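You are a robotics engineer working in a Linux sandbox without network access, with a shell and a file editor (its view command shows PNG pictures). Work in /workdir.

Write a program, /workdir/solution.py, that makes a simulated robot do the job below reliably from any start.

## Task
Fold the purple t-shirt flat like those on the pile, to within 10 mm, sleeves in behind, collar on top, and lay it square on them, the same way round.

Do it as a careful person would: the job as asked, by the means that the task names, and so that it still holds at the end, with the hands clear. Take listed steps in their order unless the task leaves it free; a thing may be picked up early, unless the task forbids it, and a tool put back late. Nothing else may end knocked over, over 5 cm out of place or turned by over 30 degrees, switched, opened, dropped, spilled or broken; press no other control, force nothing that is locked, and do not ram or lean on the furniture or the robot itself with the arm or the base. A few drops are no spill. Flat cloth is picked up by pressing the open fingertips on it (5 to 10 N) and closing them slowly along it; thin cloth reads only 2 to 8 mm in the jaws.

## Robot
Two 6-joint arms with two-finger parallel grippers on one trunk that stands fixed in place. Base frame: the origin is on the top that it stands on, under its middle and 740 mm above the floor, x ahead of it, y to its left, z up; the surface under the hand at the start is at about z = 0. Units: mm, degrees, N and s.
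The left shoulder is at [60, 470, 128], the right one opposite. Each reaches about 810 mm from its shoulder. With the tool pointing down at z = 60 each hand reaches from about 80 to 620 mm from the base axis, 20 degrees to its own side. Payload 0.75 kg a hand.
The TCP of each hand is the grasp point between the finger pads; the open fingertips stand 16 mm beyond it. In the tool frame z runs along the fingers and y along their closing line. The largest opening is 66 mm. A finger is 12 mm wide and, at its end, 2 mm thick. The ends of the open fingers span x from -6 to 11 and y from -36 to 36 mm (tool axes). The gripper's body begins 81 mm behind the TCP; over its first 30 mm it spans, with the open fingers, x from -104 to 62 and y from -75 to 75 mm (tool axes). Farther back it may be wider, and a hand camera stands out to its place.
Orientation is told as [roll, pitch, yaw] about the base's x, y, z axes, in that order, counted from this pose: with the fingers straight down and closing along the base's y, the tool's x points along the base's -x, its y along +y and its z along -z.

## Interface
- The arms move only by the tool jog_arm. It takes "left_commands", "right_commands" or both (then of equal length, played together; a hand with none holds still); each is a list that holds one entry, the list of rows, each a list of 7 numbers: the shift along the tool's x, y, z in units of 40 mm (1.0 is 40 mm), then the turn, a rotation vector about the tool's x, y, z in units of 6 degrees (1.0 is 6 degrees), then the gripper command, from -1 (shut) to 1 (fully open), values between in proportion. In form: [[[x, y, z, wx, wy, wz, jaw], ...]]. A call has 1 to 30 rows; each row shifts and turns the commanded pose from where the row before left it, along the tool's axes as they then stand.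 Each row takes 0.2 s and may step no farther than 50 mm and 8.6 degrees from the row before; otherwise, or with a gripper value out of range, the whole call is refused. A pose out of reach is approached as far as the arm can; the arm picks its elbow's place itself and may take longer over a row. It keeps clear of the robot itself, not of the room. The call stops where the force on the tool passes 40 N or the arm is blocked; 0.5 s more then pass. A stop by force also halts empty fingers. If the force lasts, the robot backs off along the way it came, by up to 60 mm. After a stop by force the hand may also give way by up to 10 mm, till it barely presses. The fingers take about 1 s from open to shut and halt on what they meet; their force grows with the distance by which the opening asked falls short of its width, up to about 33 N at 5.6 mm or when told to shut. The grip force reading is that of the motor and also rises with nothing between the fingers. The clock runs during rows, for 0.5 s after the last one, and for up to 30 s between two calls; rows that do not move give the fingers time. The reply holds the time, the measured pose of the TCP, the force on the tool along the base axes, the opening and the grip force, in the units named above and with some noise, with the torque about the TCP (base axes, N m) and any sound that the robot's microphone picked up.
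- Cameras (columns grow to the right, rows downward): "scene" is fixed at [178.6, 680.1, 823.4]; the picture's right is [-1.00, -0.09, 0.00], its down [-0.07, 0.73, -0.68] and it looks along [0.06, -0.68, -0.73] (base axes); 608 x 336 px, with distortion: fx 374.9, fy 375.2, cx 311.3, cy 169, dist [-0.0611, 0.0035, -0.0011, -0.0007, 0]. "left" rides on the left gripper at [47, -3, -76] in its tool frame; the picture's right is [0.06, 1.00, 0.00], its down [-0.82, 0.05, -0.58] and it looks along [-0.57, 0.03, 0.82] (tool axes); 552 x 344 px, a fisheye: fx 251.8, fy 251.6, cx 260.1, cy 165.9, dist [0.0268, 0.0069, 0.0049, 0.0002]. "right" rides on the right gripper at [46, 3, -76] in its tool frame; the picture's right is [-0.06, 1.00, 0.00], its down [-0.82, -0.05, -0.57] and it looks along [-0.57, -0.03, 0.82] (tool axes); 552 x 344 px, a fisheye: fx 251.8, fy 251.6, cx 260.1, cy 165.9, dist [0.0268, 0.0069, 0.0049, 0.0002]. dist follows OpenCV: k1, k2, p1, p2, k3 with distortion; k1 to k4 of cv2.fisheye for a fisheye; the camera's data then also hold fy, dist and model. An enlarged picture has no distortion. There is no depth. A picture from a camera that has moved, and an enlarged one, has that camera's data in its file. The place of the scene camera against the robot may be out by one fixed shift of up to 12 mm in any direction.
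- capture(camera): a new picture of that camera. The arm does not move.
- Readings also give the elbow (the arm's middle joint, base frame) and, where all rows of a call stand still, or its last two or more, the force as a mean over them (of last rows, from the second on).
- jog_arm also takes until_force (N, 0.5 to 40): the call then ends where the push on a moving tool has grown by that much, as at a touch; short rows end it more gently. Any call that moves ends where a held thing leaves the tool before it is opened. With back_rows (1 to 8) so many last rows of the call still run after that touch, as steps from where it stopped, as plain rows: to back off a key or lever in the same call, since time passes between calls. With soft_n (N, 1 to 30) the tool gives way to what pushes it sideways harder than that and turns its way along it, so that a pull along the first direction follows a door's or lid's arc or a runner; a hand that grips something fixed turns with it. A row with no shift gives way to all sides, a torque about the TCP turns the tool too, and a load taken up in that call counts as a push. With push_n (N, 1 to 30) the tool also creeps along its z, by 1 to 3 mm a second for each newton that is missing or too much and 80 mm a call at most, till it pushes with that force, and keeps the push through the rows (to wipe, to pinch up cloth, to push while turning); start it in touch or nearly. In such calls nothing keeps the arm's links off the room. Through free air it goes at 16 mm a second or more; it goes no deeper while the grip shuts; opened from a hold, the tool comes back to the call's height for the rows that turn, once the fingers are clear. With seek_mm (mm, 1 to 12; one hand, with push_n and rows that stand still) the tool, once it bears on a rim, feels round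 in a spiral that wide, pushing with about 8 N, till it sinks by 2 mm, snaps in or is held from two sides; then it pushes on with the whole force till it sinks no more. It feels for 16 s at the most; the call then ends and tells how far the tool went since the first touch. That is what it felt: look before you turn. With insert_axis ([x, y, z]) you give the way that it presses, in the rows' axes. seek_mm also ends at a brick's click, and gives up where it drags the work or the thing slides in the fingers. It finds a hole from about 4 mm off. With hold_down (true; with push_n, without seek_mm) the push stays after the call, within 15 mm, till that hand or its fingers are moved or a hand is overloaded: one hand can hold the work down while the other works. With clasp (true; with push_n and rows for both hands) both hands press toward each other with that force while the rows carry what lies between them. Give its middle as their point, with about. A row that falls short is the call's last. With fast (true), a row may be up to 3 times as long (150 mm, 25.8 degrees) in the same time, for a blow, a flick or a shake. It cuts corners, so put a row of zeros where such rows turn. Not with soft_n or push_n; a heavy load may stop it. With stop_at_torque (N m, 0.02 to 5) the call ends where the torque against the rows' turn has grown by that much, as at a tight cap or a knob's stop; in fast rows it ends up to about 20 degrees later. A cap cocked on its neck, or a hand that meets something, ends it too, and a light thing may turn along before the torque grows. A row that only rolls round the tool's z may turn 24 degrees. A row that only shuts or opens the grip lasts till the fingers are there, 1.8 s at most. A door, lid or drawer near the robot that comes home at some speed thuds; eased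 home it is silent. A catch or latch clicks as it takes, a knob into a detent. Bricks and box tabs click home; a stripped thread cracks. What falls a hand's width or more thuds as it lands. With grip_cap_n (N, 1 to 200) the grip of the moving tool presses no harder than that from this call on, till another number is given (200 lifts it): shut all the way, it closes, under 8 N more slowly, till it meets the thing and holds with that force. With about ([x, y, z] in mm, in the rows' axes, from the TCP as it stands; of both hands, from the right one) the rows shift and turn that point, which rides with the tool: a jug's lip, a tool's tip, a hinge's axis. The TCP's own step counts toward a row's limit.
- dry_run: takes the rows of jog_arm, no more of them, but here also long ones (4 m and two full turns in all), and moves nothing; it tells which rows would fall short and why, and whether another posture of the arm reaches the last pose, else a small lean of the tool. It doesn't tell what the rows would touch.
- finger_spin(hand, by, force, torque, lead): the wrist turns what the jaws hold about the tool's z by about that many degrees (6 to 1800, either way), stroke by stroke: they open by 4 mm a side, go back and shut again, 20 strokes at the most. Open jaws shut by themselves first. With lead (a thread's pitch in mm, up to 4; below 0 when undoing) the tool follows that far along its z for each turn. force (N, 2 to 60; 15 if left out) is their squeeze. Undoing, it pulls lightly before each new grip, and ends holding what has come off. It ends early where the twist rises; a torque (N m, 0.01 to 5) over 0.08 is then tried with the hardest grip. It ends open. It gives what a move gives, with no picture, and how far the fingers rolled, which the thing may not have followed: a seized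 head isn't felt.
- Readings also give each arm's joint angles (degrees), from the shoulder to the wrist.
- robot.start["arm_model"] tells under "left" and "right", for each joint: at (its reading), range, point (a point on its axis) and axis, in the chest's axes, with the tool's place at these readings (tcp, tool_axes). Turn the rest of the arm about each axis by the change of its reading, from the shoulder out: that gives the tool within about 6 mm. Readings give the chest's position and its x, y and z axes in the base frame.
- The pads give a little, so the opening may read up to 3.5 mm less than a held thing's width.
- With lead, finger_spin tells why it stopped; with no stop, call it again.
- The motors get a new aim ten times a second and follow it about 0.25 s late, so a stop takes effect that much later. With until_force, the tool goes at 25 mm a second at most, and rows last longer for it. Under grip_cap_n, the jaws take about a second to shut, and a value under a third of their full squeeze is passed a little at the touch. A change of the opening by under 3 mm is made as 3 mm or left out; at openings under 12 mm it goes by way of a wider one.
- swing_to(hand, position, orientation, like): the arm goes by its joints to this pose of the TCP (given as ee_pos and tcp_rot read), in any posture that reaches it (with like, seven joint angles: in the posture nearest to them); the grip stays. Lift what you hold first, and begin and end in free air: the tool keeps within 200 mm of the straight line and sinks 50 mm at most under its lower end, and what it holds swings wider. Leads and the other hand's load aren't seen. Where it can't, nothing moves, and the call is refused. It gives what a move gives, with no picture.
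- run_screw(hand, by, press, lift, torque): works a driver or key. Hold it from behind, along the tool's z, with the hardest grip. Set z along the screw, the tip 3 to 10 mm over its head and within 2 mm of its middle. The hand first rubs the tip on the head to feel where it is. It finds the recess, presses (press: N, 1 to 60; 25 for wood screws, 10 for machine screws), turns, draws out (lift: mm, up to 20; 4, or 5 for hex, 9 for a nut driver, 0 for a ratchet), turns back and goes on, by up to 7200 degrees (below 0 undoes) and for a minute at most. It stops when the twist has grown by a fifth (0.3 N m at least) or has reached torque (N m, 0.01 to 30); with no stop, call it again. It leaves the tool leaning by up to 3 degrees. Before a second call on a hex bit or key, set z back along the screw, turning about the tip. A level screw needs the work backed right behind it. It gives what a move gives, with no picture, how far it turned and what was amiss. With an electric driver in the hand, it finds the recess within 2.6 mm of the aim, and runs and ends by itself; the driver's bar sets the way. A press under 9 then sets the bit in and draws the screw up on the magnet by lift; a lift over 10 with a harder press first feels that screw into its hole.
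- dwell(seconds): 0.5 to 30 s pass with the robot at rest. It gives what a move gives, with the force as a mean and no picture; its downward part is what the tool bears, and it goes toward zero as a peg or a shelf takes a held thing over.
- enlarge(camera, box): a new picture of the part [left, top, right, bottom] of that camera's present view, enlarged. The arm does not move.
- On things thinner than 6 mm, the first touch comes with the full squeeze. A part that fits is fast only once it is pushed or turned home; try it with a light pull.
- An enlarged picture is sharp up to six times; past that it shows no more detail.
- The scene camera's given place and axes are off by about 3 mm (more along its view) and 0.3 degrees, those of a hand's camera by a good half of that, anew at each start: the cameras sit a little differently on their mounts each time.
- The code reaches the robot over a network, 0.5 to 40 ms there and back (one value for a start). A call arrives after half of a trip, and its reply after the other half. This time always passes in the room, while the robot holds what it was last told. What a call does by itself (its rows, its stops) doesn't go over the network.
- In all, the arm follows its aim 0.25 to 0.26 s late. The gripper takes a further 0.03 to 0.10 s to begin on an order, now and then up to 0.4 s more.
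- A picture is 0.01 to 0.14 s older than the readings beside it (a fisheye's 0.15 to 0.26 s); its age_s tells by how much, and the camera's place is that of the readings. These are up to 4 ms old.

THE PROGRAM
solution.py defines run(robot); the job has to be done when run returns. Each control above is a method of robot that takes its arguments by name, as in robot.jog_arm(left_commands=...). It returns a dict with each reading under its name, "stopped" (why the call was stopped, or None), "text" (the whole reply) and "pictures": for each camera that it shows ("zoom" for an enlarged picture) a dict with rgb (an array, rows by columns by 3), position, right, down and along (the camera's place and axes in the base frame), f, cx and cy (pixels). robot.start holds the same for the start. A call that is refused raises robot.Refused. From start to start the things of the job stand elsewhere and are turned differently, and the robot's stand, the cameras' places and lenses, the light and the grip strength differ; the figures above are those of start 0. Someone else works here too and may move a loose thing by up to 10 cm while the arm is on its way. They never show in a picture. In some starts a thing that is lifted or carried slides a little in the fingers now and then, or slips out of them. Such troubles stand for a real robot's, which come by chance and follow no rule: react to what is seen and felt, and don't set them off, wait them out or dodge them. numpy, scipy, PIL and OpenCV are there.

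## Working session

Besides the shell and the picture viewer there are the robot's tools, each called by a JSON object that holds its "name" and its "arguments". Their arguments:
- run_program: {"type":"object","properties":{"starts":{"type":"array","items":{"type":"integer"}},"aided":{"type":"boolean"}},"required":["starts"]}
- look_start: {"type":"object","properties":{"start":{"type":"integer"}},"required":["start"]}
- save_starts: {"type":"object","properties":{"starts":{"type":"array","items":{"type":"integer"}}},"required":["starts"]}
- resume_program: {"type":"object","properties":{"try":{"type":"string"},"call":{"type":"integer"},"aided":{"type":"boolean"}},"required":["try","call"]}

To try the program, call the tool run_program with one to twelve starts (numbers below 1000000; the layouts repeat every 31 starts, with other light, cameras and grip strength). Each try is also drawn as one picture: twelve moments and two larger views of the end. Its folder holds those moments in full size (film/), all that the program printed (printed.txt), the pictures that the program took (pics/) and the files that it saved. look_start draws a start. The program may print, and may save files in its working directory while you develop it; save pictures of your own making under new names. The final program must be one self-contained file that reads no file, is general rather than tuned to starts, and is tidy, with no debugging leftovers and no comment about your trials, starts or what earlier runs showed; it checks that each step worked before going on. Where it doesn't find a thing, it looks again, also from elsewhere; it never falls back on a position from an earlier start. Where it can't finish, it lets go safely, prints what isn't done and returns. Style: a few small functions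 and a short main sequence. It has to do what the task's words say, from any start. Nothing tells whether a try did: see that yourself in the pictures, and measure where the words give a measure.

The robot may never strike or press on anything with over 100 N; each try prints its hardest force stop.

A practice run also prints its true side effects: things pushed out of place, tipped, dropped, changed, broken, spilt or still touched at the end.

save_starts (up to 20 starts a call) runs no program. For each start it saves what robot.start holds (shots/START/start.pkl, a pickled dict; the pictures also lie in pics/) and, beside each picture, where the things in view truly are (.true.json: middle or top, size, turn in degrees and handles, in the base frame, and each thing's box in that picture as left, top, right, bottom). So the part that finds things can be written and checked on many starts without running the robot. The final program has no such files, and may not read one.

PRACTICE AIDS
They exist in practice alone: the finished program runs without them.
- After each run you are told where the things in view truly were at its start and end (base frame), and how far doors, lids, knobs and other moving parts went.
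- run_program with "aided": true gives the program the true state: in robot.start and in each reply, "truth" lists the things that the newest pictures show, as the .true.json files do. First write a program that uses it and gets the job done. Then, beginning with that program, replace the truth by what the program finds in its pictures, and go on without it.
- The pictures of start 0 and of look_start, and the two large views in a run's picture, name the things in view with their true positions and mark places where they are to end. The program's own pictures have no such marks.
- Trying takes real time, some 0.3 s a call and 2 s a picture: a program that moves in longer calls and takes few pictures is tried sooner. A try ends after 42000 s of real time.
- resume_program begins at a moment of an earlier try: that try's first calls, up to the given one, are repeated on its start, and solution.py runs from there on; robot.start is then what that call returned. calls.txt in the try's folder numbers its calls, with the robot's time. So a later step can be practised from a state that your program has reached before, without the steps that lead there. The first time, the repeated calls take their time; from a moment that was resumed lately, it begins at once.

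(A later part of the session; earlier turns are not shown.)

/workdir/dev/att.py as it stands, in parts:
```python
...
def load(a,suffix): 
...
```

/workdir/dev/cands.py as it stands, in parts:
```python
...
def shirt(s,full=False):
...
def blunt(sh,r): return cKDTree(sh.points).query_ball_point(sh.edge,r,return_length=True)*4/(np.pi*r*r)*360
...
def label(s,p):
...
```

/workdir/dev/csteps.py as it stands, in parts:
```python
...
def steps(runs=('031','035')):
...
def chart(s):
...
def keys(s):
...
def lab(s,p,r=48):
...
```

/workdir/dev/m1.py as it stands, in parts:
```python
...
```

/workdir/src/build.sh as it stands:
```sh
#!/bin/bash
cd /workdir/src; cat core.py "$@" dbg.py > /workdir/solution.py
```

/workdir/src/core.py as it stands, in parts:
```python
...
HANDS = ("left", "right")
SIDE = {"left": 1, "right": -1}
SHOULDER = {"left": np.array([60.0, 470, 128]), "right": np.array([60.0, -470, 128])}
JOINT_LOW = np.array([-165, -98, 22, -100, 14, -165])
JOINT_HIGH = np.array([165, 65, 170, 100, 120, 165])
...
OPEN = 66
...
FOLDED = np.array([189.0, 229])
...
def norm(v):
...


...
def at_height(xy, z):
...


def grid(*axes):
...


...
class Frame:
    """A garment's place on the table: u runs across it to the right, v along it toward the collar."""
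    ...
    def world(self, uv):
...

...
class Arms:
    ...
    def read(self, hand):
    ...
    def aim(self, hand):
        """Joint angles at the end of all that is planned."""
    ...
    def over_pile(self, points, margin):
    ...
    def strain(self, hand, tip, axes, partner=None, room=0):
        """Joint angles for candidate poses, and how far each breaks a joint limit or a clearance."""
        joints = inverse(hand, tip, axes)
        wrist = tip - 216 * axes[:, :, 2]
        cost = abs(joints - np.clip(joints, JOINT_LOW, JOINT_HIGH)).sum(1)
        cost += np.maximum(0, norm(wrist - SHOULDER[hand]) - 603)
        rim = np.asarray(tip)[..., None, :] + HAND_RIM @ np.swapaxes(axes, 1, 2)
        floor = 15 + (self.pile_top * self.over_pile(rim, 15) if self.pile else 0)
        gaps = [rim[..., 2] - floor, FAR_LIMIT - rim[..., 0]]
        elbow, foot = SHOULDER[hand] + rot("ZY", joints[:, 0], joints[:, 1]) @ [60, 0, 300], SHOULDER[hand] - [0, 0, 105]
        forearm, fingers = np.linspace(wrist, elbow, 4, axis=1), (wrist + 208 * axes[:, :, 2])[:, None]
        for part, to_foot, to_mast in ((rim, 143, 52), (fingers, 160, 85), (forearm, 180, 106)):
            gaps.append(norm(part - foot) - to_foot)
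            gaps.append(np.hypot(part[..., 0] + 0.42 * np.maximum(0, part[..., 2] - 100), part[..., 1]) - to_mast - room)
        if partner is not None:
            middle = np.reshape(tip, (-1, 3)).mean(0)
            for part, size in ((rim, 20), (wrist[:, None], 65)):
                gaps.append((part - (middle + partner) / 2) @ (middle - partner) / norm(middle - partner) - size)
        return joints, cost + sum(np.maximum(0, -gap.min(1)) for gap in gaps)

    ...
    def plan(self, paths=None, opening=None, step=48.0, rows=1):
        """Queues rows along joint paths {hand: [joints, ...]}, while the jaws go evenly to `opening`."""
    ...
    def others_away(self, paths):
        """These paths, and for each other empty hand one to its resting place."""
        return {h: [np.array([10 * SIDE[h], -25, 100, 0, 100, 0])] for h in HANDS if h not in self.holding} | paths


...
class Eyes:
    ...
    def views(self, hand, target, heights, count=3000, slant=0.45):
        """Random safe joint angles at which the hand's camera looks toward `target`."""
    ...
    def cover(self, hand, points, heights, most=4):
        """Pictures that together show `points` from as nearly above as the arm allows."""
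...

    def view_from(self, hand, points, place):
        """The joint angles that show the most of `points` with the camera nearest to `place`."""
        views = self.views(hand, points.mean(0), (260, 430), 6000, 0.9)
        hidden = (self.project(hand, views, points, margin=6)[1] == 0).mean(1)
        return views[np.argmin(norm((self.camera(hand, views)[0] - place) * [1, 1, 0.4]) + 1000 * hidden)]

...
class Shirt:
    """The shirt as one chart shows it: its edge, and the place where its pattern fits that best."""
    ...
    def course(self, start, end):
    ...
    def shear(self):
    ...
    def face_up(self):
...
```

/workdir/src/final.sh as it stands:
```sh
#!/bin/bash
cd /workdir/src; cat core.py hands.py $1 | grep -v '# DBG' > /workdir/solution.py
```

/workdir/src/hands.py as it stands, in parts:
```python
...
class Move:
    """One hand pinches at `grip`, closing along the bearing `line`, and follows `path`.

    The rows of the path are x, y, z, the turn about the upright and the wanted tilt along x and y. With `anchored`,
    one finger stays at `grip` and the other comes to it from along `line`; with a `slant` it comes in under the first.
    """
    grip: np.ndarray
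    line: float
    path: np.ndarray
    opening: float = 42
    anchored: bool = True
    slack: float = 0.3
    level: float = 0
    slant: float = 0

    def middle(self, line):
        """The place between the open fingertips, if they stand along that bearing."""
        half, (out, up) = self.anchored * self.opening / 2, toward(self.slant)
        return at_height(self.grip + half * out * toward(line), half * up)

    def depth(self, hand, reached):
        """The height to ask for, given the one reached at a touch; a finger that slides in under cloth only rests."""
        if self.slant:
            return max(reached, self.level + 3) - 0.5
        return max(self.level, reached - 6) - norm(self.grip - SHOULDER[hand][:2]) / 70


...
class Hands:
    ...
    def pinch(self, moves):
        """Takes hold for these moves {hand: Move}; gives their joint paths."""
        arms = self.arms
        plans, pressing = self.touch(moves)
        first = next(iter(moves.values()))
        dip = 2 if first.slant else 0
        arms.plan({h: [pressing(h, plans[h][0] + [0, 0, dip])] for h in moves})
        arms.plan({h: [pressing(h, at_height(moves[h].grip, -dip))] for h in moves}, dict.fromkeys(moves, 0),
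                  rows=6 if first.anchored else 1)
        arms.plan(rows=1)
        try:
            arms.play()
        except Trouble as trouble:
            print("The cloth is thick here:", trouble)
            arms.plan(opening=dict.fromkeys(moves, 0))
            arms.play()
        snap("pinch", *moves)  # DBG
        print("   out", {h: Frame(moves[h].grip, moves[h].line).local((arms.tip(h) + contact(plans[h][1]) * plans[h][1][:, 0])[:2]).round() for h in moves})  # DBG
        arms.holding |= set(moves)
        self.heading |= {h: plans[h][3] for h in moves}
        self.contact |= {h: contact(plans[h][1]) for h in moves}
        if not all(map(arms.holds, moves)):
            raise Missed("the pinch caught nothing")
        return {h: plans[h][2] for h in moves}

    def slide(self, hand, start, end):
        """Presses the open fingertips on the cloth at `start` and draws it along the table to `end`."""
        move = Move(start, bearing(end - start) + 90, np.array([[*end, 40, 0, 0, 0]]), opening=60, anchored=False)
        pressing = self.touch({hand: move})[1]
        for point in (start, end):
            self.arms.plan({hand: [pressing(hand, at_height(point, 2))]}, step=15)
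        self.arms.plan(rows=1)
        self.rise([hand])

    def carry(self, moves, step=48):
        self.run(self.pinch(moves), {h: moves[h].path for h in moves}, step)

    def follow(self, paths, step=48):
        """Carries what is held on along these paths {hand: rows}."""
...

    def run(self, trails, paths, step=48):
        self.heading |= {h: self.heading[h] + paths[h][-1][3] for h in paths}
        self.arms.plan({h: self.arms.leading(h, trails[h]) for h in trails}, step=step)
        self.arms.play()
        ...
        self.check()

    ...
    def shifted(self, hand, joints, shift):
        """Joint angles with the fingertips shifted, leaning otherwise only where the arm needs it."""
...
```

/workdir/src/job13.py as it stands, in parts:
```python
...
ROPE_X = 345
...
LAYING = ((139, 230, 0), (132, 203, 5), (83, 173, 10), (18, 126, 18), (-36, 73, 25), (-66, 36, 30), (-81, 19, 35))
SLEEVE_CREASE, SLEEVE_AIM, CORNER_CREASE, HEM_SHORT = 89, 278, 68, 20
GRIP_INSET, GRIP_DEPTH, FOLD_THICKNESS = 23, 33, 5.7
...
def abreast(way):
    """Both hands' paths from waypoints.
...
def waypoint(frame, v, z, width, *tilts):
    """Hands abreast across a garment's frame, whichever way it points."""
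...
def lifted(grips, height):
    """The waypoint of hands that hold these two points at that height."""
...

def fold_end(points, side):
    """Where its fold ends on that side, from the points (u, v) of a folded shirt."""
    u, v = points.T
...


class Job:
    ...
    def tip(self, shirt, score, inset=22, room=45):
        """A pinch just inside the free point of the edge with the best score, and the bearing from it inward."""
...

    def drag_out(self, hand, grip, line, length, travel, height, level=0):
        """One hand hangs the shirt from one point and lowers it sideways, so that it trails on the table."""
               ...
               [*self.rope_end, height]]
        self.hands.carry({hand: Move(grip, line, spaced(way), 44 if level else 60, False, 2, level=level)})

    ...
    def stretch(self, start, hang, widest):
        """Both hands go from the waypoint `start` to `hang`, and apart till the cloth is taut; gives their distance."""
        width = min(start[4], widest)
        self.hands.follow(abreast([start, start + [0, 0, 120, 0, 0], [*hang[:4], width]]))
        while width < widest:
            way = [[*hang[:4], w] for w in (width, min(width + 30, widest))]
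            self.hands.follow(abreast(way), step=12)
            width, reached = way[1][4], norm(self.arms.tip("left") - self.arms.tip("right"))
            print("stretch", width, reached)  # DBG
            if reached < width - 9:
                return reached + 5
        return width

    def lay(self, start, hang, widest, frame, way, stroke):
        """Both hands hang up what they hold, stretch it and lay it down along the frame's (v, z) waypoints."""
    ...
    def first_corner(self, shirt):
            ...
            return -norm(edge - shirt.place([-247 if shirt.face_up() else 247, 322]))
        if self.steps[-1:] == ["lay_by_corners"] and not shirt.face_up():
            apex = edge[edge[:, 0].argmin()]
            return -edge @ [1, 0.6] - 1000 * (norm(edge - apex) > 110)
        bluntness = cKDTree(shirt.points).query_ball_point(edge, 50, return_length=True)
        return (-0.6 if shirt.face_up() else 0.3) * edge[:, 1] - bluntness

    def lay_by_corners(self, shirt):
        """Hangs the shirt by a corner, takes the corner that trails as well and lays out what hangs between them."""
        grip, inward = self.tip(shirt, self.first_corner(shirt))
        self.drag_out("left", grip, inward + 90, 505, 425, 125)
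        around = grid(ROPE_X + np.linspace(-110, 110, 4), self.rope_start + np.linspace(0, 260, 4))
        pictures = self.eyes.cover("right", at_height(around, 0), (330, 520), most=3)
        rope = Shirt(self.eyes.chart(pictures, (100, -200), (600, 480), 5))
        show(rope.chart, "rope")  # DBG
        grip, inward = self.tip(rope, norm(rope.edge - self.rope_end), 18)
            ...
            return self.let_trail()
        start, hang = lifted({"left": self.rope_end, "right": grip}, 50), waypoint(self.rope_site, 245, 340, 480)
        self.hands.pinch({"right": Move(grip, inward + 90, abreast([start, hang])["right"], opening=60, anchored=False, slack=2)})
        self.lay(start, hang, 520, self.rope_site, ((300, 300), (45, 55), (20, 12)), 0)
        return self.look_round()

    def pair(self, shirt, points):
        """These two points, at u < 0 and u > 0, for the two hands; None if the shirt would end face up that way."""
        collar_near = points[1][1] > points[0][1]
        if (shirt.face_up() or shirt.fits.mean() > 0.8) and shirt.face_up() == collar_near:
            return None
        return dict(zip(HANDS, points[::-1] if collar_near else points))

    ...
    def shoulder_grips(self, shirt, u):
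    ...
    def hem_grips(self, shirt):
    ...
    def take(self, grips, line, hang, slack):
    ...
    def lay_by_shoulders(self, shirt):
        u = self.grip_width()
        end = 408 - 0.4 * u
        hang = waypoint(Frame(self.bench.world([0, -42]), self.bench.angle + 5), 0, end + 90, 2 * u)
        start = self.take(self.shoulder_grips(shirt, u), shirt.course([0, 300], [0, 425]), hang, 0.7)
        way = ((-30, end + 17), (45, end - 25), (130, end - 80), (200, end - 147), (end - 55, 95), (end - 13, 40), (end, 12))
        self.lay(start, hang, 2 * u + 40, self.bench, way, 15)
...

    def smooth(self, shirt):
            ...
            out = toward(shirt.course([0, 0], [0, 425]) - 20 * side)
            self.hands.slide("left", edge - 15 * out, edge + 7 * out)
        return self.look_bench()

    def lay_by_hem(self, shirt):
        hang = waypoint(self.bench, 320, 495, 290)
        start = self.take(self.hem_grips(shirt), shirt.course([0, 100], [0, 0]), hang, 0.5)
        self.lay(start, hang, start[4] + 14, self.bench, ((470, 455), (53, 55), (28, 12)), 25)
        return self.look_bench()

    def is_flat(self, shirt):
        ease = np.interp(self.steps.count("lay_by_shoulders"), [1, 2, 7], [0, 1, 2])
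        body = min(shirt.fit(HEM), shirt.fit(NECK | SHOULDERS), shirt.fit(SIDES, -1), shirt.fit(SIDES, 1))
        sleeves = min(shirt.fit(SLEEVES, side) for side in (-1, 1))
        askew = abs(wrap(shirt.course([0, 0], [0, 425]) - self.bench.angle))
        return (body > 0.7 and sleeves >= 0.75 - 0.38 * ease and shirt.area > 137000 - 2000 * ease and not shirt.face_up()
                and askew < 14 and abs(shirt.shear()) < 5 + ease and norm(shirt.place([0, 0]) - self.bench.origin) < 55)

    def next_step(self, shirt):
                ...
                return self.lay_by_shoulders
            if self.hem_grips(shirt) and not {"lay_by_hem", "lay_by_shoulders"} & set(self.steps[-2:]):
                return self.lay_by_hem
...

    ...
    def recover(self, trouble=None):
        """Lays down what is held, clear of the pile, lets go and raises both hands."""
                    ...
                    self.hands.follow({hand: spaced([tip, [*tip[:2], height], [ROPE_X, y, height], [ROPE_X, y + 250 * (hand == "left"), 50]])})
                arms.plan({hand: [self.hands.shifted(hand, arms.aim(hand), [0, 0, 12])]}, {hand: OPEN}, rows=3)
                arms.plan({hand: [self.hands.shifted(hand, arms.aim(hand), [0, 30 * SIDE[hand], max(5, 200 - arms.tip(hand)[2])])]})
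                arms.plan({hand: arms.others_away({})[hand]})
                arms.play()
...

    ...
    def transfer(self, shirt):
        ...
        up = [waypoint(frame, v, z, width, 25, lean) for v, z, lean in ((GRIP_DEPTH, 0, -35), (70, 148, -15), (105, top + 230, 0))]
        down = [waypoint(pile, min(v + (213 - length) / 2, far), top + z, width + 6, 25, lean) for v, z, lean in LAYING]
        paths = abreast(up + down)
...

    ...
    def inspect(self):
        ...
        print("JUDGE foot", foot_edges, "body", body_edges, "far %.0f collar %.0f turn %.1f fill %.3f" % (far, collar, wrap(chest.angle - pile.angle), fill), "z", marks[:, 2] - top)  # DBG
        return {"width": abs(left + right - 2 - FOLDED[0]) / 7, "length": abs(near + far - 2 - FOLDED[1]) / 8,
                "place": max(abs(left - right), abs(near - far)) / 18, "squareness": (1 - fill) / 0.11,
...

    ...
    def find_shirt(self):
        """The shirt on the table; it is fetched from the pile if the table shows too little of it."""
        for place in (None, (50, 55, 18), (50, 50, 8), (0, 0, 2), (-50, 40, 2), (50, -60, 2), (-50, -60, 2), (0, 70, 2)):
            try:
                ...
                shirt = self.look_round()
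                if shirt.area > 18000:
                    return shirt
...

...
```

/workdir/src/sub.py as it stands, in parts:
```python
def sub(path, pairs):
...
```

```bash
cd /workdir/dev; cat > t29.py <<'E'
import glob,re,collections,sys,numpy as np
T=collections.defaultdict(list)
for f in glob.glob(f'/workdir/runs/035_start*/log.txt'):
    for m in re.finditer(r'^#\d+ (pinch<(?:carry<drag_out|lay_by_corners|take|carry<flip))\S+ t=\S+ dt=(\S+) real=(\d+).*?F=\[.*?, .*?, (-?\d+)\] gap=(\S+)',open(f).read(),re.M): T[m[1],round(float(m[2])*2)/2].append((float(m[4]),float(m[5])))
for k in sorted(T): v=np.array(T[k]); print(k,len(v),'Fz',np.percentile(v[:,0],[10,50,90]),'gap',np.percentile(v[:,1],[0,10,50,90,100]).round(1))
from csteps import *
G=np.array([s['grips'][0][1] for s in steps() if s['kind']=='rope' and s['grips'] and s['start'] not in (2,4,17)])
print(np.percentile(G,[0,2,10,50,90,98,100],axis=0))
from cands import *
import time
for s in [s for s in steps() if s['kind']=='rope'][:3]:
    chart(s); t=time.process_time(); shirt(s); t1=time.process_time(); shirt(s,True); print(t1-t,time.process_time()-t1)
E
python3 t29.py
```

```text
('pinch<carry<drag_out', 1.5) 7 Fz [2.  2.  7.2] gap [0.  0.  0.  1.  2.5]
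('pinch<carry<drag_out', 2.0) 10 Fz [ 0.9  5.  24.6] gap [ 0.   0.   1.   5.  13.6]
('pinch<carry<drag_out', 2.5) 78 Fz [ 9.  16.  21.3] gap [ 0.   3.6  5.6  8.3 10.5]
('pinch<carry<drag_out', 3.0) 29 Fz [12. 16. 23.] gap [2.9 3.3 4.1 4.7 8.1]
('pinch<carry<drag_out', 3.5) 1 Fz [22. 22. 22.] gap [3.7 3.7 3.7 3.7 3.7]
('pinch<carry<drag_out', 4.0) 1 Fz [18. 18. 18.] gap [4.7 4.7 4.7 4.7 4.7]
('pinch<carry<drag_out', 6.0) 79 Fz [ 9.8 15.  20.2] gap [0.  3.6 6.1 7.4 8.2]
('pinch<carry<flip', 1.0) 2 Fz [5.3 6.5 7.7] gap [ 3.6  6.9 20.2 33.4 36.7]
('pinch<carry<flip', 2.0) 76 Fz [ 9. 11. 21.] gap [1.9 2.4 3.8 6.6 7.8]
('pinch<carry<flip', 2.5) 8 Fz [10.  13.5 22.4] gap [2.3 2.4 2.6 3.7 4.8]
('pinch<lay_by_corners', 2.0) 2 Fz [1.7 4.5 7.3] gap [0.  0.4 1.8 3.3 3.7]
('pinch<lay_by_corners', 2.5) 41 Fz [ 7. 10. 14.] gap [3.  3.6 4.4 7.1 8.2]
('pinch<lay_by_corners', 3.0) 25 Fz [ 8. 10. 13.] gap [3.  3.8 4.3 4.8 5.2]
('pinch<lay_by_corners', 3.5) 1 Fz [11. 11. 11.] gap [3.7 3.7 3.7 3.7 3.7]
('pinch<lay_by_corners', 6.0) 40 Fz [ 7.  10.  12.1] gap [3.3 4.  4.9 6.8 7.5]
('pinch<lay_by_corners', 6.5) 2 Fz [7.2 8.  8.8] gap [6.5 6.5 6.6 6.7 6.7]
('pinch<take', 0.5) 5 Fz [ 1.4  2.  11.4] gap [41.3 41.3 41.7 43.1 43.7]
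('pinch<take', 1.0) 6 Fz [ 2.   2.5 11.5] gap [ 3.  10.6 35.2 42.2 42.3]
('pinch<take', 1.5) 6 Fz [ 0.   0.5 13.5] gap [0.  0.  1.  2.3 2.4]
('pinch<take', 2.0) 38 Fz [15.7 22.5 30.3] gap [2.2 3.  4.4 6.4 8.4]
('pinch<take', 2.5) 14 Fz [18.6 25.5 29.7] gap [2.9 2.9 3.4 4.6 5. ]
('pinch<take', 5.5) 3 Fz [0.2 1.  5.8] gap [0.  0.  0.  3.3 4.1]
[[235.   -12.  ]
 [249.08  10.08]
 [275.6   36.  ]
 [342.    83.  ]
 [410.4  140.4 ]
 [435.   158.  ]
 [457.   182.  ]]
0.009097013999999959 0.203214416
0.007275193000000013 0.20893060099999994
0.006982762000000031 0.14705485699999987
```

```bash
cd /workdir/dev; cat t20.py; python3 t20.py | head -70; cat t27.py
```

```text
from csteps import *
import collections
C=collections.defaultdict(list); D=collections.defaultdict(list); E=collections.defaultdict(list)
for s in steps():
    if s['kind']!='rope' or not s['next'] or not s['next']['next']: continue
    p=s['prev']; a=lab(p,p['grips'][-1][1]); b=lab(s,s['grips'][0][1]) if s['grips'] and s['next']['kind']=='corners' else 'x'
    ok=s['next']['kind']=='corners' and s['next']['next']['kind'] in('shoulders','hem')
    C[a,b].append(ok); D[s['run'],p['kind']].append(ok); E[p['kind'],a].append(ok)
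for T in (C,D,E):
    for k,v in sorted(T.items(),key=lambda kv:(-len(kv[1]) if T is C else kv[0])): 
        if len(v)>1: print(k,f'{sum(v)}/{len(v)}',end=';  ')
    print('\n')
('S', 'H') 38/56;  ('H', 'S') 22/41;  ('S', 'S') 14/25;  ('H', 'N') 1/18;  ('-', 'S') 6/16;  ('-', 'x') 0/12;  ('S', 'SH') 5/10;  ('S', '-') 6/8;  ('S', 'HS') 6/7;  ('-', 'H') 4/7;  ('N', 'H') 0/6;  ('S', 'x') 0/6;  ('H', 'SN') 0/6;  ('H', 'x') 0/5;  ('H', '-') 0/5;  ('-', 'HS') 1/5;  ('N', 'x') 0/5;  ('-', 'N') 1/4;  ('-', 'SH') 1/4;  ('SN', 'H') 1/4;  ('HS', 'x') 0/3;  ('-', '-') 1/3;  ('-', 'HH') 0/2;  ('HS', 'N') 0/2;  ('N', 'HH') 0/2;  ('SH', 'S') 1/2;  ('-', 'SN') 2/2;  ('SH', 'x') 0/2;  ('HS', 'S') 0/2;  ('HH', 'x') 0/2;  ('-', 'HHS') 0/2;  

('031', 'corners') 29/48;  ('031', 'heap') 4/6;  ('031', 'hem') 5/5;  ('031', 'loosen') 22/74;  ('031', 'shoulders') 5/11;  ('031', 'smooth') 11/14;  ('035', 'corners') 12/50;  ('035', 'heap') 0/2;  ('035', 'hem') 3/4;  ('035', 'loosen') 18/59;  ('035', 'shoulders') 1/3;  ('035', 'smooth') 3/7;  

('corners', '-') 7/32;  ('corners', 'H') 6/15;  ('corners', 'HS') 0/2;  ('corners', 'N') 0/4;  ('corners', 'S') 27/43;  ('heap', 'H') 0/2;  ('heap', 'S') 4/6;  ('hem', 'S') 8/9;  ('loosen', '-') 5/22;  ('loosen', 'H') 15/54;  ('loosen', 'HH') 1/3;  ('loosen', 'HS') 0/5;  ('loosen', 'N') 0/9;  ('loosen', 'S') 16/28;  ('loosen', 'SH') 1/4;  ('loosen', 'SN') 2/6;  ('shoulders', 'H') 2/4;  ('shoulders', 'S') 4/10;  ('smooth', '-') 4/4;  ('smooth', 'S') 10/17;  

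from att import *
R=[]
for run in('031','035'):
  for a in attempts(run):
    if '_sleeve' not in a['text']: continue
    l=[x for x in a['text'].split('_sleeve')[0].split('\n') if x.startswith('shirt')][-1]
    m=re.search(r'angle (\S+) shear (\S+) area (\S+) neck (\S+) sh (\S+) (\S+) hem (\S+) sides (\S+) (\S+) all (\S+) sleeves (\S+) (\S+)',l); v=[float(x) for x in m.groups()]
    s=f"{run} {a['start']:2d}#{a['k']:<2d} sl {min(v[10:]):.2f} area {v[2]/1000:.0f} shear {v[1]:2.0f} sh {min(v[4:6]):.2f} |"
    if a['pack']: p=a['pack'][0]; s+=f" t{p[1]:4.1f} w{p[2]:.0f}/{p[3]:.0f} l{p[4]:.0f} n{p[5]:3.0f} |"
    if 'judge' in a and min(a['gaps'][-1])>4.5: j=a['judge']; s+=f" W{j['body'][0]+j['body'][1]:.0f} z{j['z'].mean():.0f} f{j['fill']:.2f} max {max(a['err'].values()):.1f} {max(a['err'],key=a['err'].get)}"
    R.append((min(v[10:]),s))
for _,s in sorted(R): print(s)
```

```bash
cd /workdir/dev; cat > t30.py <<'E'
from cands import *
import collections,itertools
D=[]
for s in steps():
    if s['kind']=='corners' and s['next'] and s['next']['kind'] in('rope','loosen') and chart(s)['truth']:
        sh=shirt(s); face=s['text'].split('\n')[1].endswith('True')
        K=keys(s); d=np.linalg.norm(sh.edge[:,None]-K[:,:2],axis=2)
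        L=np.where(d[:,2:4].min(1)<40,'S',np.where(d[:,:2].min(1)<35,'H',np.where(d[:,4]<68,'N','-')))
        D.append(dict(e=sh.edge,b={r:blunt(sh,r) for r in(30,50,80)},L=L,face=face,area=sh.area,s=s))
pickle.dump([{k:v for k,v in d.items() if k!='s'} for d in D],open('/tmp/D.pkl','wb'))
print(len(D),sum(d['face'] for d in D),np.percentile([d['area'] for d in D],[0,10,50,90]))
def ev(f):
    C=collections.Counter(d['L'][np.argmax(f(d))] for d in D); return dict(C),round((.63*C['S']+.38*C['H']+.2*C['-'])/len(D),3)
def old(d):
    e=d['e']; apex=e[e[:,0].argmin()]; return -e@[1,.6]-1000*(np.linalg.norm(e-apex,axis=1)>110)
print('old',ev(old))
R=[]
for r,ax,ay in itertools.product((30,50,80),(0,.1,.2,.3,.5,1,2),(-.3,-.15,0,.15,.3)):
    c,v=ev(lambda d:-d['b'][r]-ax*d['e'][:,0]-ay*d['e'][:,1]); R.append((v,r,ax,ay,c))
for x in sorted(R,key=lambda x:-x[0])[:12]: print(x)
E
python3 t30.py
```

```text
123 27 [32148.  40808.8 66760.  86899.2]
old ({np.str_('-'): 62, np.str_('S'): 39, np.str_('H'): 13, np.str_('N'): 9}, 0.341)
(0.458, 50, 0.5, 0, {np.str_('H'): 33, np.str_('-'): 27, np.str_('S'): 61, np.str_('N'): 2})
(0.45, 50, 1, 0, {np.str_('-'): 29, np.str_('H'): 31, np.str_('S'): 60, np.str_('N'): 3})
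(0.448, 50, 2, 0, {np.str_('-'): 29, np.str_('H'): 32, np.str_('S'): 59, np.str_('N'): 3})
(0.446, 50, 0.5, -0.15, {np.str_('H'): 38, np.str_('S'): 55, np.str_('-'): 29, np.str_('N'): 1})
(0.445, 80, 2, 0, {np.str_('-'): 30, np.str_('H'): 32, np.str_('S'): 58, np.str_('N'): 3})
(0.444, 50, 2, -0.15, {np.str_('-'): 31, np.str_('H'): 33, np.str_('S'): 57, np.str_('N'): 2})
(0.444, 80, 0.3, 0, {np.str_('H'): 39, np.str_('-'): 26, np.str_('S'): 55, np.str_('N'): 3})
(0.444, 80, 0.5, 0, {np.str_('H'): 34, np.str_('-'): 29, np.str_('S'): 57, np.str_('N'): 3})
(0.444, 80, 1, -0.15, {np.str_('-'): 33, np.str_('H'): 32, np.str_('S'): 57, np.str_('N'): 1})
(0.444, 80, 2, 0.15, {np.str_('-'): 30, np.str_('H'): 30, np.str_('S'): 59, np.str_('N'): 4})
(0.443, 30, 0.5, 0, {np.str_('-'): 32, np.str_('S'): 57, np.str_('H'): 32, np.str_('N'): 2})
(0.443, 50, 0.3, 0, {np.str_('H'): 37, np.str_('S'): 56, np.str_('-'): 26, np.str_('N'): 4})
```

```bash
cd /workdir/dev; cat > t31.py <<'E'
import pickle,numpy as np,collections
D=pickle.load(open('/tmp/D.pkl','rb'))
def ev(f,D):
    C=collections.Counter(str(d['L'][np.argmax(f(d))]) for d in D); return dict(C),round((.63*C['S']+.38*C['H']+.2*C['-'])/len(D),3)
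for name,sel in dict(small=lambda d:d['area']<42000,mid=lambda d:42000<=d['area']<60000,big=lambda d:d['area']>=60000,face=lambda d:d['face'],back=lambda d:not d['face']).items():
    E=[d for d in D if sel(d)]
    print(name,len(E))
    for ax,ay in((0.5,0),(0.7,0),(0,.11),(0.5,.11),(0,0)): print('   ',ax,ay,ev(lambda d:-d['b'][50]-ax*d['e'][:,0]-ay*d['e'][:,1],E))
from cands import *
# after loosen: trailing tip against the sharpest corner
C=collections.Counter()
for s in steps():
    if s['kind']=='loosen' and s['next'] and chart(s)['truth'] and s['grips']:
        sh=shirt(s); b=blunt(sh,50); C[lab(s,s['grips'][0][1]),label(s,sh.edge[b.argmin()])]+=1
print(C.most_common())
C=collections.Counter()
for s in steps():
    if s['kind']=='heap' and s['next'] and chart(s)['truth'] and s['next']['kind']=='loosen':
        sh=shirt(s); b=blunt(sh,50); C[s['i']==0,label(s,sh.edge[b.argmin()])]+=1
print(C.most_common())
E
python3 t31.py
```

```text
small 15
    0.5 0 ({'H': 4, '-': 8, 'S': 3}, 0.334)
    0.7 0 ({'-': 11, 'S': 2, 'H': 2}, 0.281)
    0 0.11 ({'S': 5, 'H': 4, '-': 6}, 0.391)
    0.5 0.11 ({'S': 3, 'H': 3, '-': 9}, 0.322)
    0 0 ({'H': 6, 'S': 3, '-': 6}, 0.358)
mid 36
    0.5 0 ({'-': 8, 'S': 22, 'H': 5, 'N': 1}, 0.482)
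    0.7 0 ({'-': 9, 'S': 22, 'H': 4, 'N': 1}, 0.477)
    0 0.11 ({'H': 11, 'N': 10, '-': 10, 'S': 5}, 0.259)
    0.5 0.11 ({'-': 10, 'S': 19, 'H': 5, 'N': 2}, 0.441)
    0 0 ({'H': 10, 'N': 10, '-': 12, 'S': 4}, 0.242)
big 72
    0.5 0 ({'H': 24, 'S': 36, '-': 11, 'N': 1}, 0.472)
    0.7 0 ({'H': 24, 'S': 36, '-': 11, 'N': 1}, 0.472)
    0 0.11 ({'-': 17, 'H': 19, 'N': 9, 'S': 27}, 0.384)
    0.5 0.11 ({'-': 12, 'S': 35, 'H': 22, 'N': 3}, 0.456)
    0 0 ({'-': 14, 'H': 24, 'N': 3, 'S': 31}, 0.437)
face 27
    0.5 0 ({'S': 20, '-': 7}, 0.519)
    0.7 0 ({'S': 20, '-': 7}, 0.519)
    0 0.11 ({'H': 13, 'S': 12, '-': 2}, 0.478)
    0.5 0.11 ({'S': 19, '-': 7, 'N': 1}, 0.495)
    0 0 ({'H': 10, '-': 4, 'S': 13}, 0.474)
back 96
    0.5 0 ({'H': 33, '-': 20, 'S': 41, 'N': 2}, 0.441)
    0.7 0 ({'-': 24, 'H': 30, 'S': 40, 'N': 2}, 0.431)
    0 0.11 ({'S': 25, 'H': 21, '-': 31, 'N': 19}, 0.312)
    0.5 0.11 ({'S': 38, 'H': 30, '-': 24, 'N': 4}, 0.418)
    0 0 ({'H': 30, '-': 28, 'N': 13, 'S': 25}, 0.341)
[(('H', 'H'), 26), (('S', 'S'), 17), (('-', '-'), 16), (('H', '-'), 15), (('S', '-'), 10), (('H', 'S'), 8), (('N', 'N'), 5), (('H', 'N'), 4), (('-', 'N'), 4), (('HS', '-'), 3), (('HH', '-'), 3), (('SH', 'S'), 2), (('SN', '-'), 2), (('HS', 'H'), 2), (('SN', 'S'), 2), (('SN', 'H'), 2), (('SH', '-'), 2), (('HN', 'H'), 1), (('N', 'H'), 1), (('N', '-'), 1), (('-', 'H'), 1), (('-', 'S'), 1), (('S', 'HS'), 1), (('H', 'SN'), 1), (('HSH', '-'), 1), (('HH', 'S'), 1), (('N', 'S'), 1), (('N', 'SN'), 1), (('S', 'H'), 1)]
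[((False, '-'), 37), ((True, '-'), 24), ((False, 'H'), 7), ((False, 'N'), 7), ((False, 'S'), 4)]
```

```bash
cd /workdir/src; cp core.py core13.py; cp hands.py hands13.py; cp job13.py job14.py; cat > /tmp/e.py <<'E'
import sys; sys.path.insert(0,'/workdir/src')
from sub import sub
sub('core.py',[
("((rim, 143, 52), (fingers, 160, 85), (forearm, 180, 106))","((rim, 156, 52), (fingers, 160, 85), (forearm, 188, 106))"),
('''    def view_from(self, hand, points, place):
        """The joint angles that show the most of `points` with the camera nearest to `place`."""''',
'''    def view_from(self, hand, points, place, haste=0):
        """The joint angles that show the most of `points` with the camera nearest to `place`; haste saves rolling."""'''),
("* [1, 1, 0.4]) + 1000 * hidden)]","* [1, 1, 0.4]) + 1000 * hidden + haste * abs(views[:, 5]))]"),
])
sub('hands.py',[
('''    The rows of the path are x, y, z, the turn about the upright and the wanted tilt along x and y. With `anchored`,
    one finger stays at `grip` and the other comes to it from along `line`; with a `slant` it comes in under the first.''',
'''    The rows of the path are x, y, z, the turn about the upright and the wanted tilt along x and y. Fully `anchored`,
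    one finger stays at `grip` and the other comes to it from along `line`; with a `slant` it comes in under the first.'''),
("anchored: bool = True","anchored: float = 1"),
('''        first = next(iter(moves.values()))
        dip = 2 if first.slant else 0
''','''        dip = 2 * any(move.slant for move in moves.values())
'''),
(''', dict.fromkeys(moves, 0),
                  rows=6 if first.anchored else 1)''',''', dict.fromkeys(moves, 0), rows=6)'''),
("opening=60, anchored=False)","opening=60, anchored=0)"),
('''    def carry(self, moves, step=48):
        self.run(self.pinch(moves), {h: moves[h].path for h in moves}, step)
''','''    def carry(self, moves, meanwhile=()):
        """Does these moves; a free hand may follow joint paths {hand: [joints, ...]} meanwhile."""
        self.run(self.pinch(moves), {h: moves[h].path for h in moves}, meanwhile=meanwhile)
'''),
("def run(self, trails, paths, step=48):","def run(self, trails, paths, step=48, meanwhile=()):"),
("for h in trails}, step=step)","for h in trails} | dict(meanwhile), step=step)"),
])
sub('core.py',[
('''        return {h: [np.array([10 * SIDE[h], -25, 100, 0, 100, 0])] for h in HANDS if h not in self.holding} | paths''',
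'''        return {h: [REST[h]] for h in HANDS if h not in self.holding} | paths'''),
('''JOINT_LOW = np.array''','''REST = {hand: np.array([10 * SIDE[hand], -25, 100, 0, 100, 0]) for hand in HANDS}
JOINT_LOW = np.array'''),
])
sub('job14.py',[
("= 89, 278, 68, 20","= 89, 278, 66, 15"),
("def drag_out(self, hand, grip, line, length, travel, height, level=0):","def drag_out(self, hand, grip, line, length, travel, height, level=0, meanwhile=()):"),
("44 if level else 60, False, 2, level=level)})","44 if level else 60, 0.25, 2, level)}, meanwhile)"),
('''        width = min(start[4], widest)
        self.hands.follow(abreast([start, start + [0, 0, 120, 0, 0], [*hang[:4], width]]))
        while width < widest:
            way = [[*hang[:4], w] for w in (width, min(width + 30, widest))]
            self.hands.follow(abreast(way), step=12)
            width, reached = way[1][4], norm(self.arms.tip("left") - self.arms.tip("right"))
            print("stretch", width, reached)  # DBG
            if reached < width - 9:
                return reached + 5
        return width
''','''        width, lag = hang[4], 19
        self.hands.follow(abreast([start, start + [0, 0, 120, 0, 0], hang - [0, 0, 0, 0, 25], hang]))
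        while True:
            short = width - norm(self.arms.tip("left") - self.arms.tip("right"))
            print("stretch", width, width - short)  # DBG
            if short > lag + 7 or width >= widest:
                return width - max(0, short - 8)
            way = [[*hang[:4], w] for w in (width, min(width + 30, widest))]
            self.hands.follow(abreast(way), step=12)
            width, lag = way[1][4], min(lag, short)
'''),
('''        if self.steps[-1:] == ["lay_by_corners"] and not shirt.face_up():
            apex = edge[edge[:, 0].argmin()]
            return -edge @ [1, 0.6] - 1000 * (norm(edge - apex) > 110)
        bluntness = cKDTree(shirt.points).query_ball_point(edge, 50, return_length=True)
''','''        bluntness = cKDTree(shirt.points).query_ball_point(edge, 50, return_length=True)
        if self.steps[-1:] == ["lay_by_corners"]:
            return -2.7 * edge[:, 0] - bluntness
'''),
('''        self.drag_out("left", grip, inward + 90, 505, 425, 125)
        around = grid(ROPE_X + np.linspace(-110, 110, 4), self.rope_start + np.linspace(0, 260, 4))
        pictures = self.eyes.cover("right", at_height(around, 0), (330, 520), most=3)
        rope = Shirt(self.eyes.chart(pictures, (100, -200), (600, 480), 5))
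''','''        around = grid(ROPE_X + np.linspace(-125, 125, 6), self.rope_start + np.linspace(-10, 240, 6))
        view = self.eyes.view_from("right", at_height(around, 0), [ROPE_X, self.rope_start + 50, 420], 0.8)
        self.drag_out("left", grip, inward + 90, 505, 425, 125, meanwhile={"right": [REST["right"], view]})
        rope = Shirt(self.eyes.chart(self.eyes.take("right", [view]), (100, -200), (600, 480), 5), shirt)
'''),
('''        start, hang = lifted({"left": self.rope_end, "right": grip}, 50), waypoint(self.rope_site, 245, 340, 480)
        self.hands.pinch({"right": Move(grip, inward + 90, abreast([start, hang])["right"], opening=60, anchored=False, slack=2)})
        self.lay(start, hang, 520,''','''        start = lifted({"left": self.rope_end, "right": grip}, 50)
        hang = waypoint(self.rope_site, 245, 340, min(start[4] + 70, 500))
        self.hands.pinch({"right": Move(grip, inward + 90, abreast([start, hang])["right"], opening=60, anchored=0.25, slack=2)})
        self.lay(start, hang, 515,'''),
('''        """These two points, at u < 0 and u > 0, for the two hands; None if the shirt would end face up that way."""
        collar_near = points[1][1] > points[0][1]
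        if (shirt.face_up() or shirt.fits.mean() > 0.8) and shirt.face_up() == collar_near:
''','''        """These two points, at u < 0 and u > 0, for the two hands; None if they lack room or the shirt would end face up."""
        collar_near = points[1][1] > points[0][1]
        if cramped(points) or (shirt.face_up() or shirt.fits.mean() > 0.8) and shirt.face_up() == collar_near:
'''),
('''def fold_end(points, side):''','''def cramped(points):
    """Whether any of these points lies too near the left arm's foot for its hand."""
    return (norm(points - SHOULDER["left"][:2]) < 178).any()


def fold_end(points, side):'''),
('''        end = 408 - 0.4 * u
        hang = waypoint(Frame(self.bench.world([0, -42]), self.bench.angle + 5), 0, end + 90, 2 * u)
        start = self.take(self.shoulder_grips(shirt, u), shirt.course([0, 300], [0, 425]), hang, 0.7)
''','''        grips, end = self.shoulder_grips(shirt, u), 408 - 0.4 * u
        width = np.clip(norm(grips["left"] - grips["right"]), 2 * u + 5, 2 * u + 40)
        hang = waypoint(Frame(self.bench.world([0, -42]), self.bench.angle + 5), 0, end + 90, width)
        start = self.take(grips, shirt.course([0, 300], [0, 425]), hang, 0.7)
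'''),
('''            self.hands.slide("left", edge - 15 * out, edge + 7 * out)
''','''            try:
                if not cramped(edge + 20 * out):
                    self.hands.slide("left", edge - 15 * out, edge + 7 * out)
            except Trouble as trouble:
                self.recover(trouble)
'''),
('''        hang = waypoint(self.bench, 320, 495, 290)
        start = self.take(self.hem_grips(shirt), shirt.course([0, 100], [0, 0]), hang, 0.5)
        self.lay(start, hang, start[4] + 14,''','''        grips = self.hem_grips(shirt)
        hang = waypoint(self.bench, 320, 495, norm(grips["left"] - grips["right"]) + 14)
        start = self.take(grips, shirt.course([0, 100], [0, 0]), hang, 0.5)
        self.lay(start, hang, hang[4],'''),
('''        ease = np.interp(self.steps.count("lay_by_shoulders"), [1, 2, 7], [0, 1, 2])
''','''        ease = np.interp(self.steps.count("lay_by_shoulders"), [1, 5], [0, 1])
'''),
("sleeves >= 0.75 - 0.38 * ease and shirt.area > 137000 - 2000 * ease","sleeves >= 0.3 * (1 - ease) and shirt.area > 135000 - 2700 * ease"),
("abs(shirt.shear()) < 5 + ease and","abs(shirt.shear()) < 6 + ease and"),
('''& set(self.steps[-2:]):''','''& set(self.steps[-1:]):'''),
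('''                arms.plan({hand: [self.hands.shifted(hand, arms.aim(hand), [0, 0, 12])]}, {hand: OPEN}, rows=3)
                arms.plan({hand: [self.hands.shifted(hand, arms.aim(hand), [0, 30 * SIDE[hand], max(5, 200 - arms.tip(hand)[2])])]})
''','''                out = (arms.tip(hand) - SHOULDER[hand])[:2]
                away = 0.4 * out if norm(out) < 220 else np.array([0, 30 * SIDE[hand]])
                arms.plan({hand: [self.hands.shifted(hand, arms.aim(hand), [*away / 4, 12])]}, {hand: OPEN}, rows=3)
                arms.plan({hand: [self.hands.shifted(hand, arms.aim(hand), [*away, max(5, 200 - arms.tip(hand)[2])])]})
'''),
("min(v + (213 - length) / 2, far)","min(v + (207 - length) / 2, far)"),
('''abs(near + far - 2 - FOLDED[1]) / 8''','''abs(near + far - 4 - FOLDED[1]) / 7'''),
("(None, (50, 55, 18), (50, 50, 8), (0, 0, 2), (-50, 40, 2), (50, -60, 2), (-50, -60, 2), (0, 70, 2))","(None, (50, 55, 13), (50, 50, 7), (0, 0, 7), (-50, 40, 7), (50, -60, 5), (-50, -60, 5), (0, 70, 3))"),
("if shirt.area > 18000:","if shirt.area > 18000 or not self.arms.over_pile(shirt.edge, 50).any():"),
])
E
python3 /tmp/e.py && ./build.sh hands.py job14.py m1.py && cd ../dev && for n in 0 17; do python3 sim.py $n; tail -n 5 /tmp/m_start$n/log.txt | cut -c1-200; done; grep -n "unreach\|Letting\|chart\|stretch" /tmp/m_start0/log.txt | cut -c1-120 | head -60
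```

```text
{'left': array([ 0. ,  0. ,  0. ,  1.1, -1.8, -3.7]), 'right': array([ 0. ,  0. ,  0. , -3.9,  2.5,  3.3])}
  File "/workdir/dev/sim.py", line 39, in jog_arm
    if 'take_back' in L: raise TimeoutError('done')
                         ^^^^^^^^^^^^^^^^^^^^^^^^^^
TimeoutError: done
END Sun Jan  3 20:08:59 2027
{'left': array([ 0. ,  0. ,  0. ,  2.8, -2.7,  0.5]), 'right': array([ 0. ,  0. ,  0. , -1.1, -2.3, -0.9])}
  File "/workdir/dev/sim.py", line 39, in jog_arm
    if 'take_back' in L: raise TimeoutError('done')
                         ^^^^^^^^^^^^^^^^^^^^^^^^^^
TimeoutError: done
END Sun Jan  3 20:09:13 2027
31:== chart 01_heap after call 50 {'centre': [145.0, 159.0, 30.0], 'top_z': 78.0, 'own_corners': [[108.0, 162.0, 2.0], [
47:== chart 02_loosen after call 62 {'centre': [145.0, 159.0, 30.0], 'top_z': 78.0, 'own_corners': [[108.0, 162.0, 2.0],
60:== chart 03_rope after call 70 {'centre': [145.0, 159.0, 30.0], 'top_z': 78.0, 'own_corners': [[108.0, 162.0, 2.0], [
68:#75 follow<stretch<lay t=134.2 dt=2.9 real=0 | l p=[192, 338, 356] F=[0, -1, 0] gap=8 | r p=[186, -10, 365] F=[0, -1,
70:stretch 362.5309688182973 353.2595504726241
71:#76 follow<stretch<lay t=135.3 dt=1.1 real=0 | l p=[192, 352, 356] F=[0, -1, 0] gap=8 | r p=[186, -30, 368] F=[0, -1,
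73:stretch 392.5309688182973 387.1830363724588
74:#77 follow<stretch<lay t=136.2 dt=0.9 real=0 | l p=[192, 366, 356] F=[0, -1, 0] gap=8 | r p=[190, -43, 366] F=[0, -1,
76:stretch 422.5309688182973 415.23558958808167
77:#78 follow<stretch<lay t=137.1 dt=0.9 real=0 | l p=[192, 381, 356] F=[0, -1, 0] gap=8 | r p=[187, -52, 362] F=[0, -1,
79:stretch 452.5309688182973 441.82756278581377
80:#79 follow<stretch<lay t=138.0 dt=0.9 real=0 | l p=[192, 395, 356] F=[0, -1, 0] gap=8 | r p=[190, -72, 364] F=[0, -1,
82:stretch 482.5309688182973 475.8526577679532
83:#80 follow<stretch<lay t=138.9 dt=0.9 real=0 | l p=[192, 409, 356] F=[0, -1, 0] gap=8 | r p=[190, -86, 365] F=[0, -1,
85:stretch 512.5309688182973 505.27828915421236
86:#81 follow<stretch<lay t=139.6 dt=0.7 real=0 | l p=[194, 409, 356] F=[0, -1, 0] gap=8 | r p=[190, -84, 362] F=[0, -1,
88:stretch 515 503.22534833448043
99:== chart 04_corners after call 93 {'centre': [145.0, 159.0, 30.0], 'top_z': 78.0, 'own_corners': [[108.0, 162.0, 2.0]
109:#99 follow<stretch<lay t=164.7 dt=4.1 real=0 | l p=[565, 248, 447] F=[0, -1, 0] gap=8 | r p=[480, -85, 462] F=[0, -1
111:stretch 335.0 339.7849531903341
112:#100 follow<stretch<lay t=165.8 dt=1.1 real=0 | l p=[571, 262, 443] F=[0, -1, 0] gap=8 | r p=[478, -91, 456] F=[0, -
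114:stretch 365.0 364.1352592889035
115:#101 follow<stretch<lay t=166.7 dt=0.9 real=0 | l p=[571, 263, 444] F=[0, -1, 0] gap=8 | r p=[477, -96, 456] F=[0, -
117:stretch 370 370.7907838387417
127:== chart 05_shoulders after call 111 {'centre': [145.0, 159.0, 30.0], 'top_z': 78.0, 'own_corners': [[108.0, 162.0, 
137:== chart 06_smooth after call 119 {'centre': [145.0, 159.0, 30.0], 'top_z': 78.0, 'own_corners': [[108.0, 162.0, 2.0
152:== chart 07_sleeve after call 130 {'centre': [145.0, 159.0, 30.0], 'top_z': 78.0, 'own_corners': [[108.0, 162.0, 2.0
169:== chart 08_corner after call 143 {'centre': [145.0, 159.0, 30.0], 'top_z': 78.0, 'own_corners': [[108.0, 162.0, 2.0
186:== chart 09_sleeve after call 156 {'centre': [145.0, 159.0, 30.0], 'top_z': 78.0, 'own_corners': [[108.0, 162.0, 2.0
202:== chart 10_corner after call 167 {'centre': [145.0, 159.0, 30.0], 'top_z': 78.0, 'own_corners': [[108.0, 162.0, 2.0
229:== chart 11_package after call 193 {'centre': [145.0, 159.0, 30.0], 'top_z': 78.0, 'own_corners': [[108.0, 162.0, 2.
232:== chart 12_endr after call 195 {'centre': [145.0, 159.0, 30.0], 'top_z': 78.0, 'own_corners': [[108.0, 162.0, 2.0],
260:== chart 13_end after call 224 {'centre': [145.0, 159.0, 30.0], 'top_z': 78.0, 'own_corners': [[108.0, 162.0, 2.0], 
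266:Letting go: the shirt is not in view
```

```bash
cd /workdir/dev; cat > t32.py <<'E'
from csteps import *
first=[];n=0
for s in steps():
    if not s['next'] or s['next']['kind'] not in('corners','shoulders'): continue
    M=re.findall(r"follow<stretch.*?F=\[.*?, (-?\d+), .*?gap=(\S+).*?F=\[.*?, (-?\d+), .*?gap=(\S+)\n   off {'left': (\[.*?\]), 'right': (\[.*?\])}\nstretch (\S+) (\S+)",s['text'])
    if not M: continue
    ax=np.array([0,1,0]) if s['next']['kind']=='corners' else np.array([.26,.97,0])
    d=[float((np.array(eval(m[5]))-eval(m[4]))@ax) for m in M]
    if s['next']['kind']=='corners': first.append(d[0])
    if len(M)>3 or s['next']['kind']=='shoulders' and float(M[-1][6])>350:
        n+=1
        if n%2: print(s['next']['kind'][:4],[round(float(m[6])) for m in M],'true',np.round(d).astype(int).tolist(),'old',[round(float(m[6])-float(m[7])) for m in M],'F',[int(m[2])-int(m[0]) for m in M])
print(np.percentile(first,[0,5,25,50,75,90,95,100]))
E
python3 t32.py | sort
```

```text
[-8. -4. -1.  1.  2.  4.  5. 11.]
corn [303, 333, 363, 393] true [-4, -6, -7, -1] old [7, 5, 5, 12] F [3, 10, -2, 12]
corn [337, 367, 397, 427] true [-3, -4, -3, -1] old [7, 7, 7, 10] F [9, -2, 4, 0]
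corn [363, 393, 423, 453, 483, 513] true [-3, -2, -5, -4, -2, 4] old [7, 9, 6, 7, 9, 15] F [0, 9, -3, 4, 11, 16]
corn [370, 400, 430, 460] true [-3, -1, 0, 5] old [7, 8, 9, 14] F [8, 9, -3, 12]
corn [393, 423, 453, 483] true [3, 1, 3, 5] old [8, 6, 8, 10] F [9, -2, 8, 11]
corn [396, 426, 456, 486] true [-1, 1, 1, 7] old [4, 6, 7, 13] F [8, 9, -5, 17]
corn [402, 432, 462, 492] true [0, 4, 4, 7] old [2, 6, 6, 9] F [-4, 9, 11, 14]
corn [403, 433, 463, 493, 520] true [0, -1, 0, 2, 5] old [6, 6, 7, 9, 11] F [8, -2, 11, 14, 0]
corn [408, 438, 468, 498] true [2, 5, 8, 12] old [1, 4, 7, 10] F [-4, 9, 11, 18]
corn [410, 440, 470, 500, 520] true [0, 0, 1, 4, 5] old [4, 4, 5, 8, 10] F [-3, 4, 11, 14, 2]
corn [411, 441, 471, 501] true [-1, 2, 2, 4] old [5, 6, 7, 9] F [-4, 9, 10, 12]
corn [430, 460, 490, 520] true [-1, -1, 1, 2] old [3, 3, 5, 6] F [9, 9, 11, 0]
corn [439, 469, 499, 520] true [-6, -4, 0, 6] old [2, 4, 8, 14] F [-2, 1, 14, 16]
shou [302, 332, 362] true [-7, -1, 5] old [-3, 4, 10] F [-3, 9, 1]
shou [317, 347, 370] true [-2, -2, -2] old [5, 6, 7] F [8, 7, -6]
shou [324, 354, 370] true [6, 3, 13] old [9, 8, 18] F [9, -1, 8]
shou [327, 357] true [-2, 5] old [2, 9] F [10, 3]
shou [329, 359] true [7, 21] old [7, 20] F [-2, 13]
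shou [334, 364] true [8, 24] old [8, 25] F [2, 14]
shou [344, 370] true [6, 16] old [8, 20] F [11, 2]
shou [345, 370] true [1, 3] old [5, 8] F [-4, 8]
shou [350] true [11] old [14] F [13]
shou [350] true [18] old [33] F [2]
shou [351, 370] true [2, 10] old [5, 15] F [-4, 11]
shou [351, 370] true [5, 17] old [8, 19] F [-1, 12]
shou [352, 370] true [3, 13] old [8, 17] F [2, 7]
shou [352] true [17] old [20] F [14]
shou [353, 370] true [5, 10] old [8, 15] F [10, 2]
shou [354, 370] true [11, 17] old [7, 13] F [0, 7]
shou [355, 370] true [4, 11] old [7, 15] F [-3, 10]
shou [355] true [11] old [13] F [0]
shou [356] true [15] old [14] F [3]
shou [356] true [18] old [22] F [7]
shou [361] true [11] old [15] F [1]
shou [363, 370] true [6, 12] old [7, 12] F [10, 10]
shou [364] true [10] old [14] F [-1]
shou [365, 370] true [8, 11] old [8, 12] F [10, 5]
shou [370] true [5] old [9] F [0]
```

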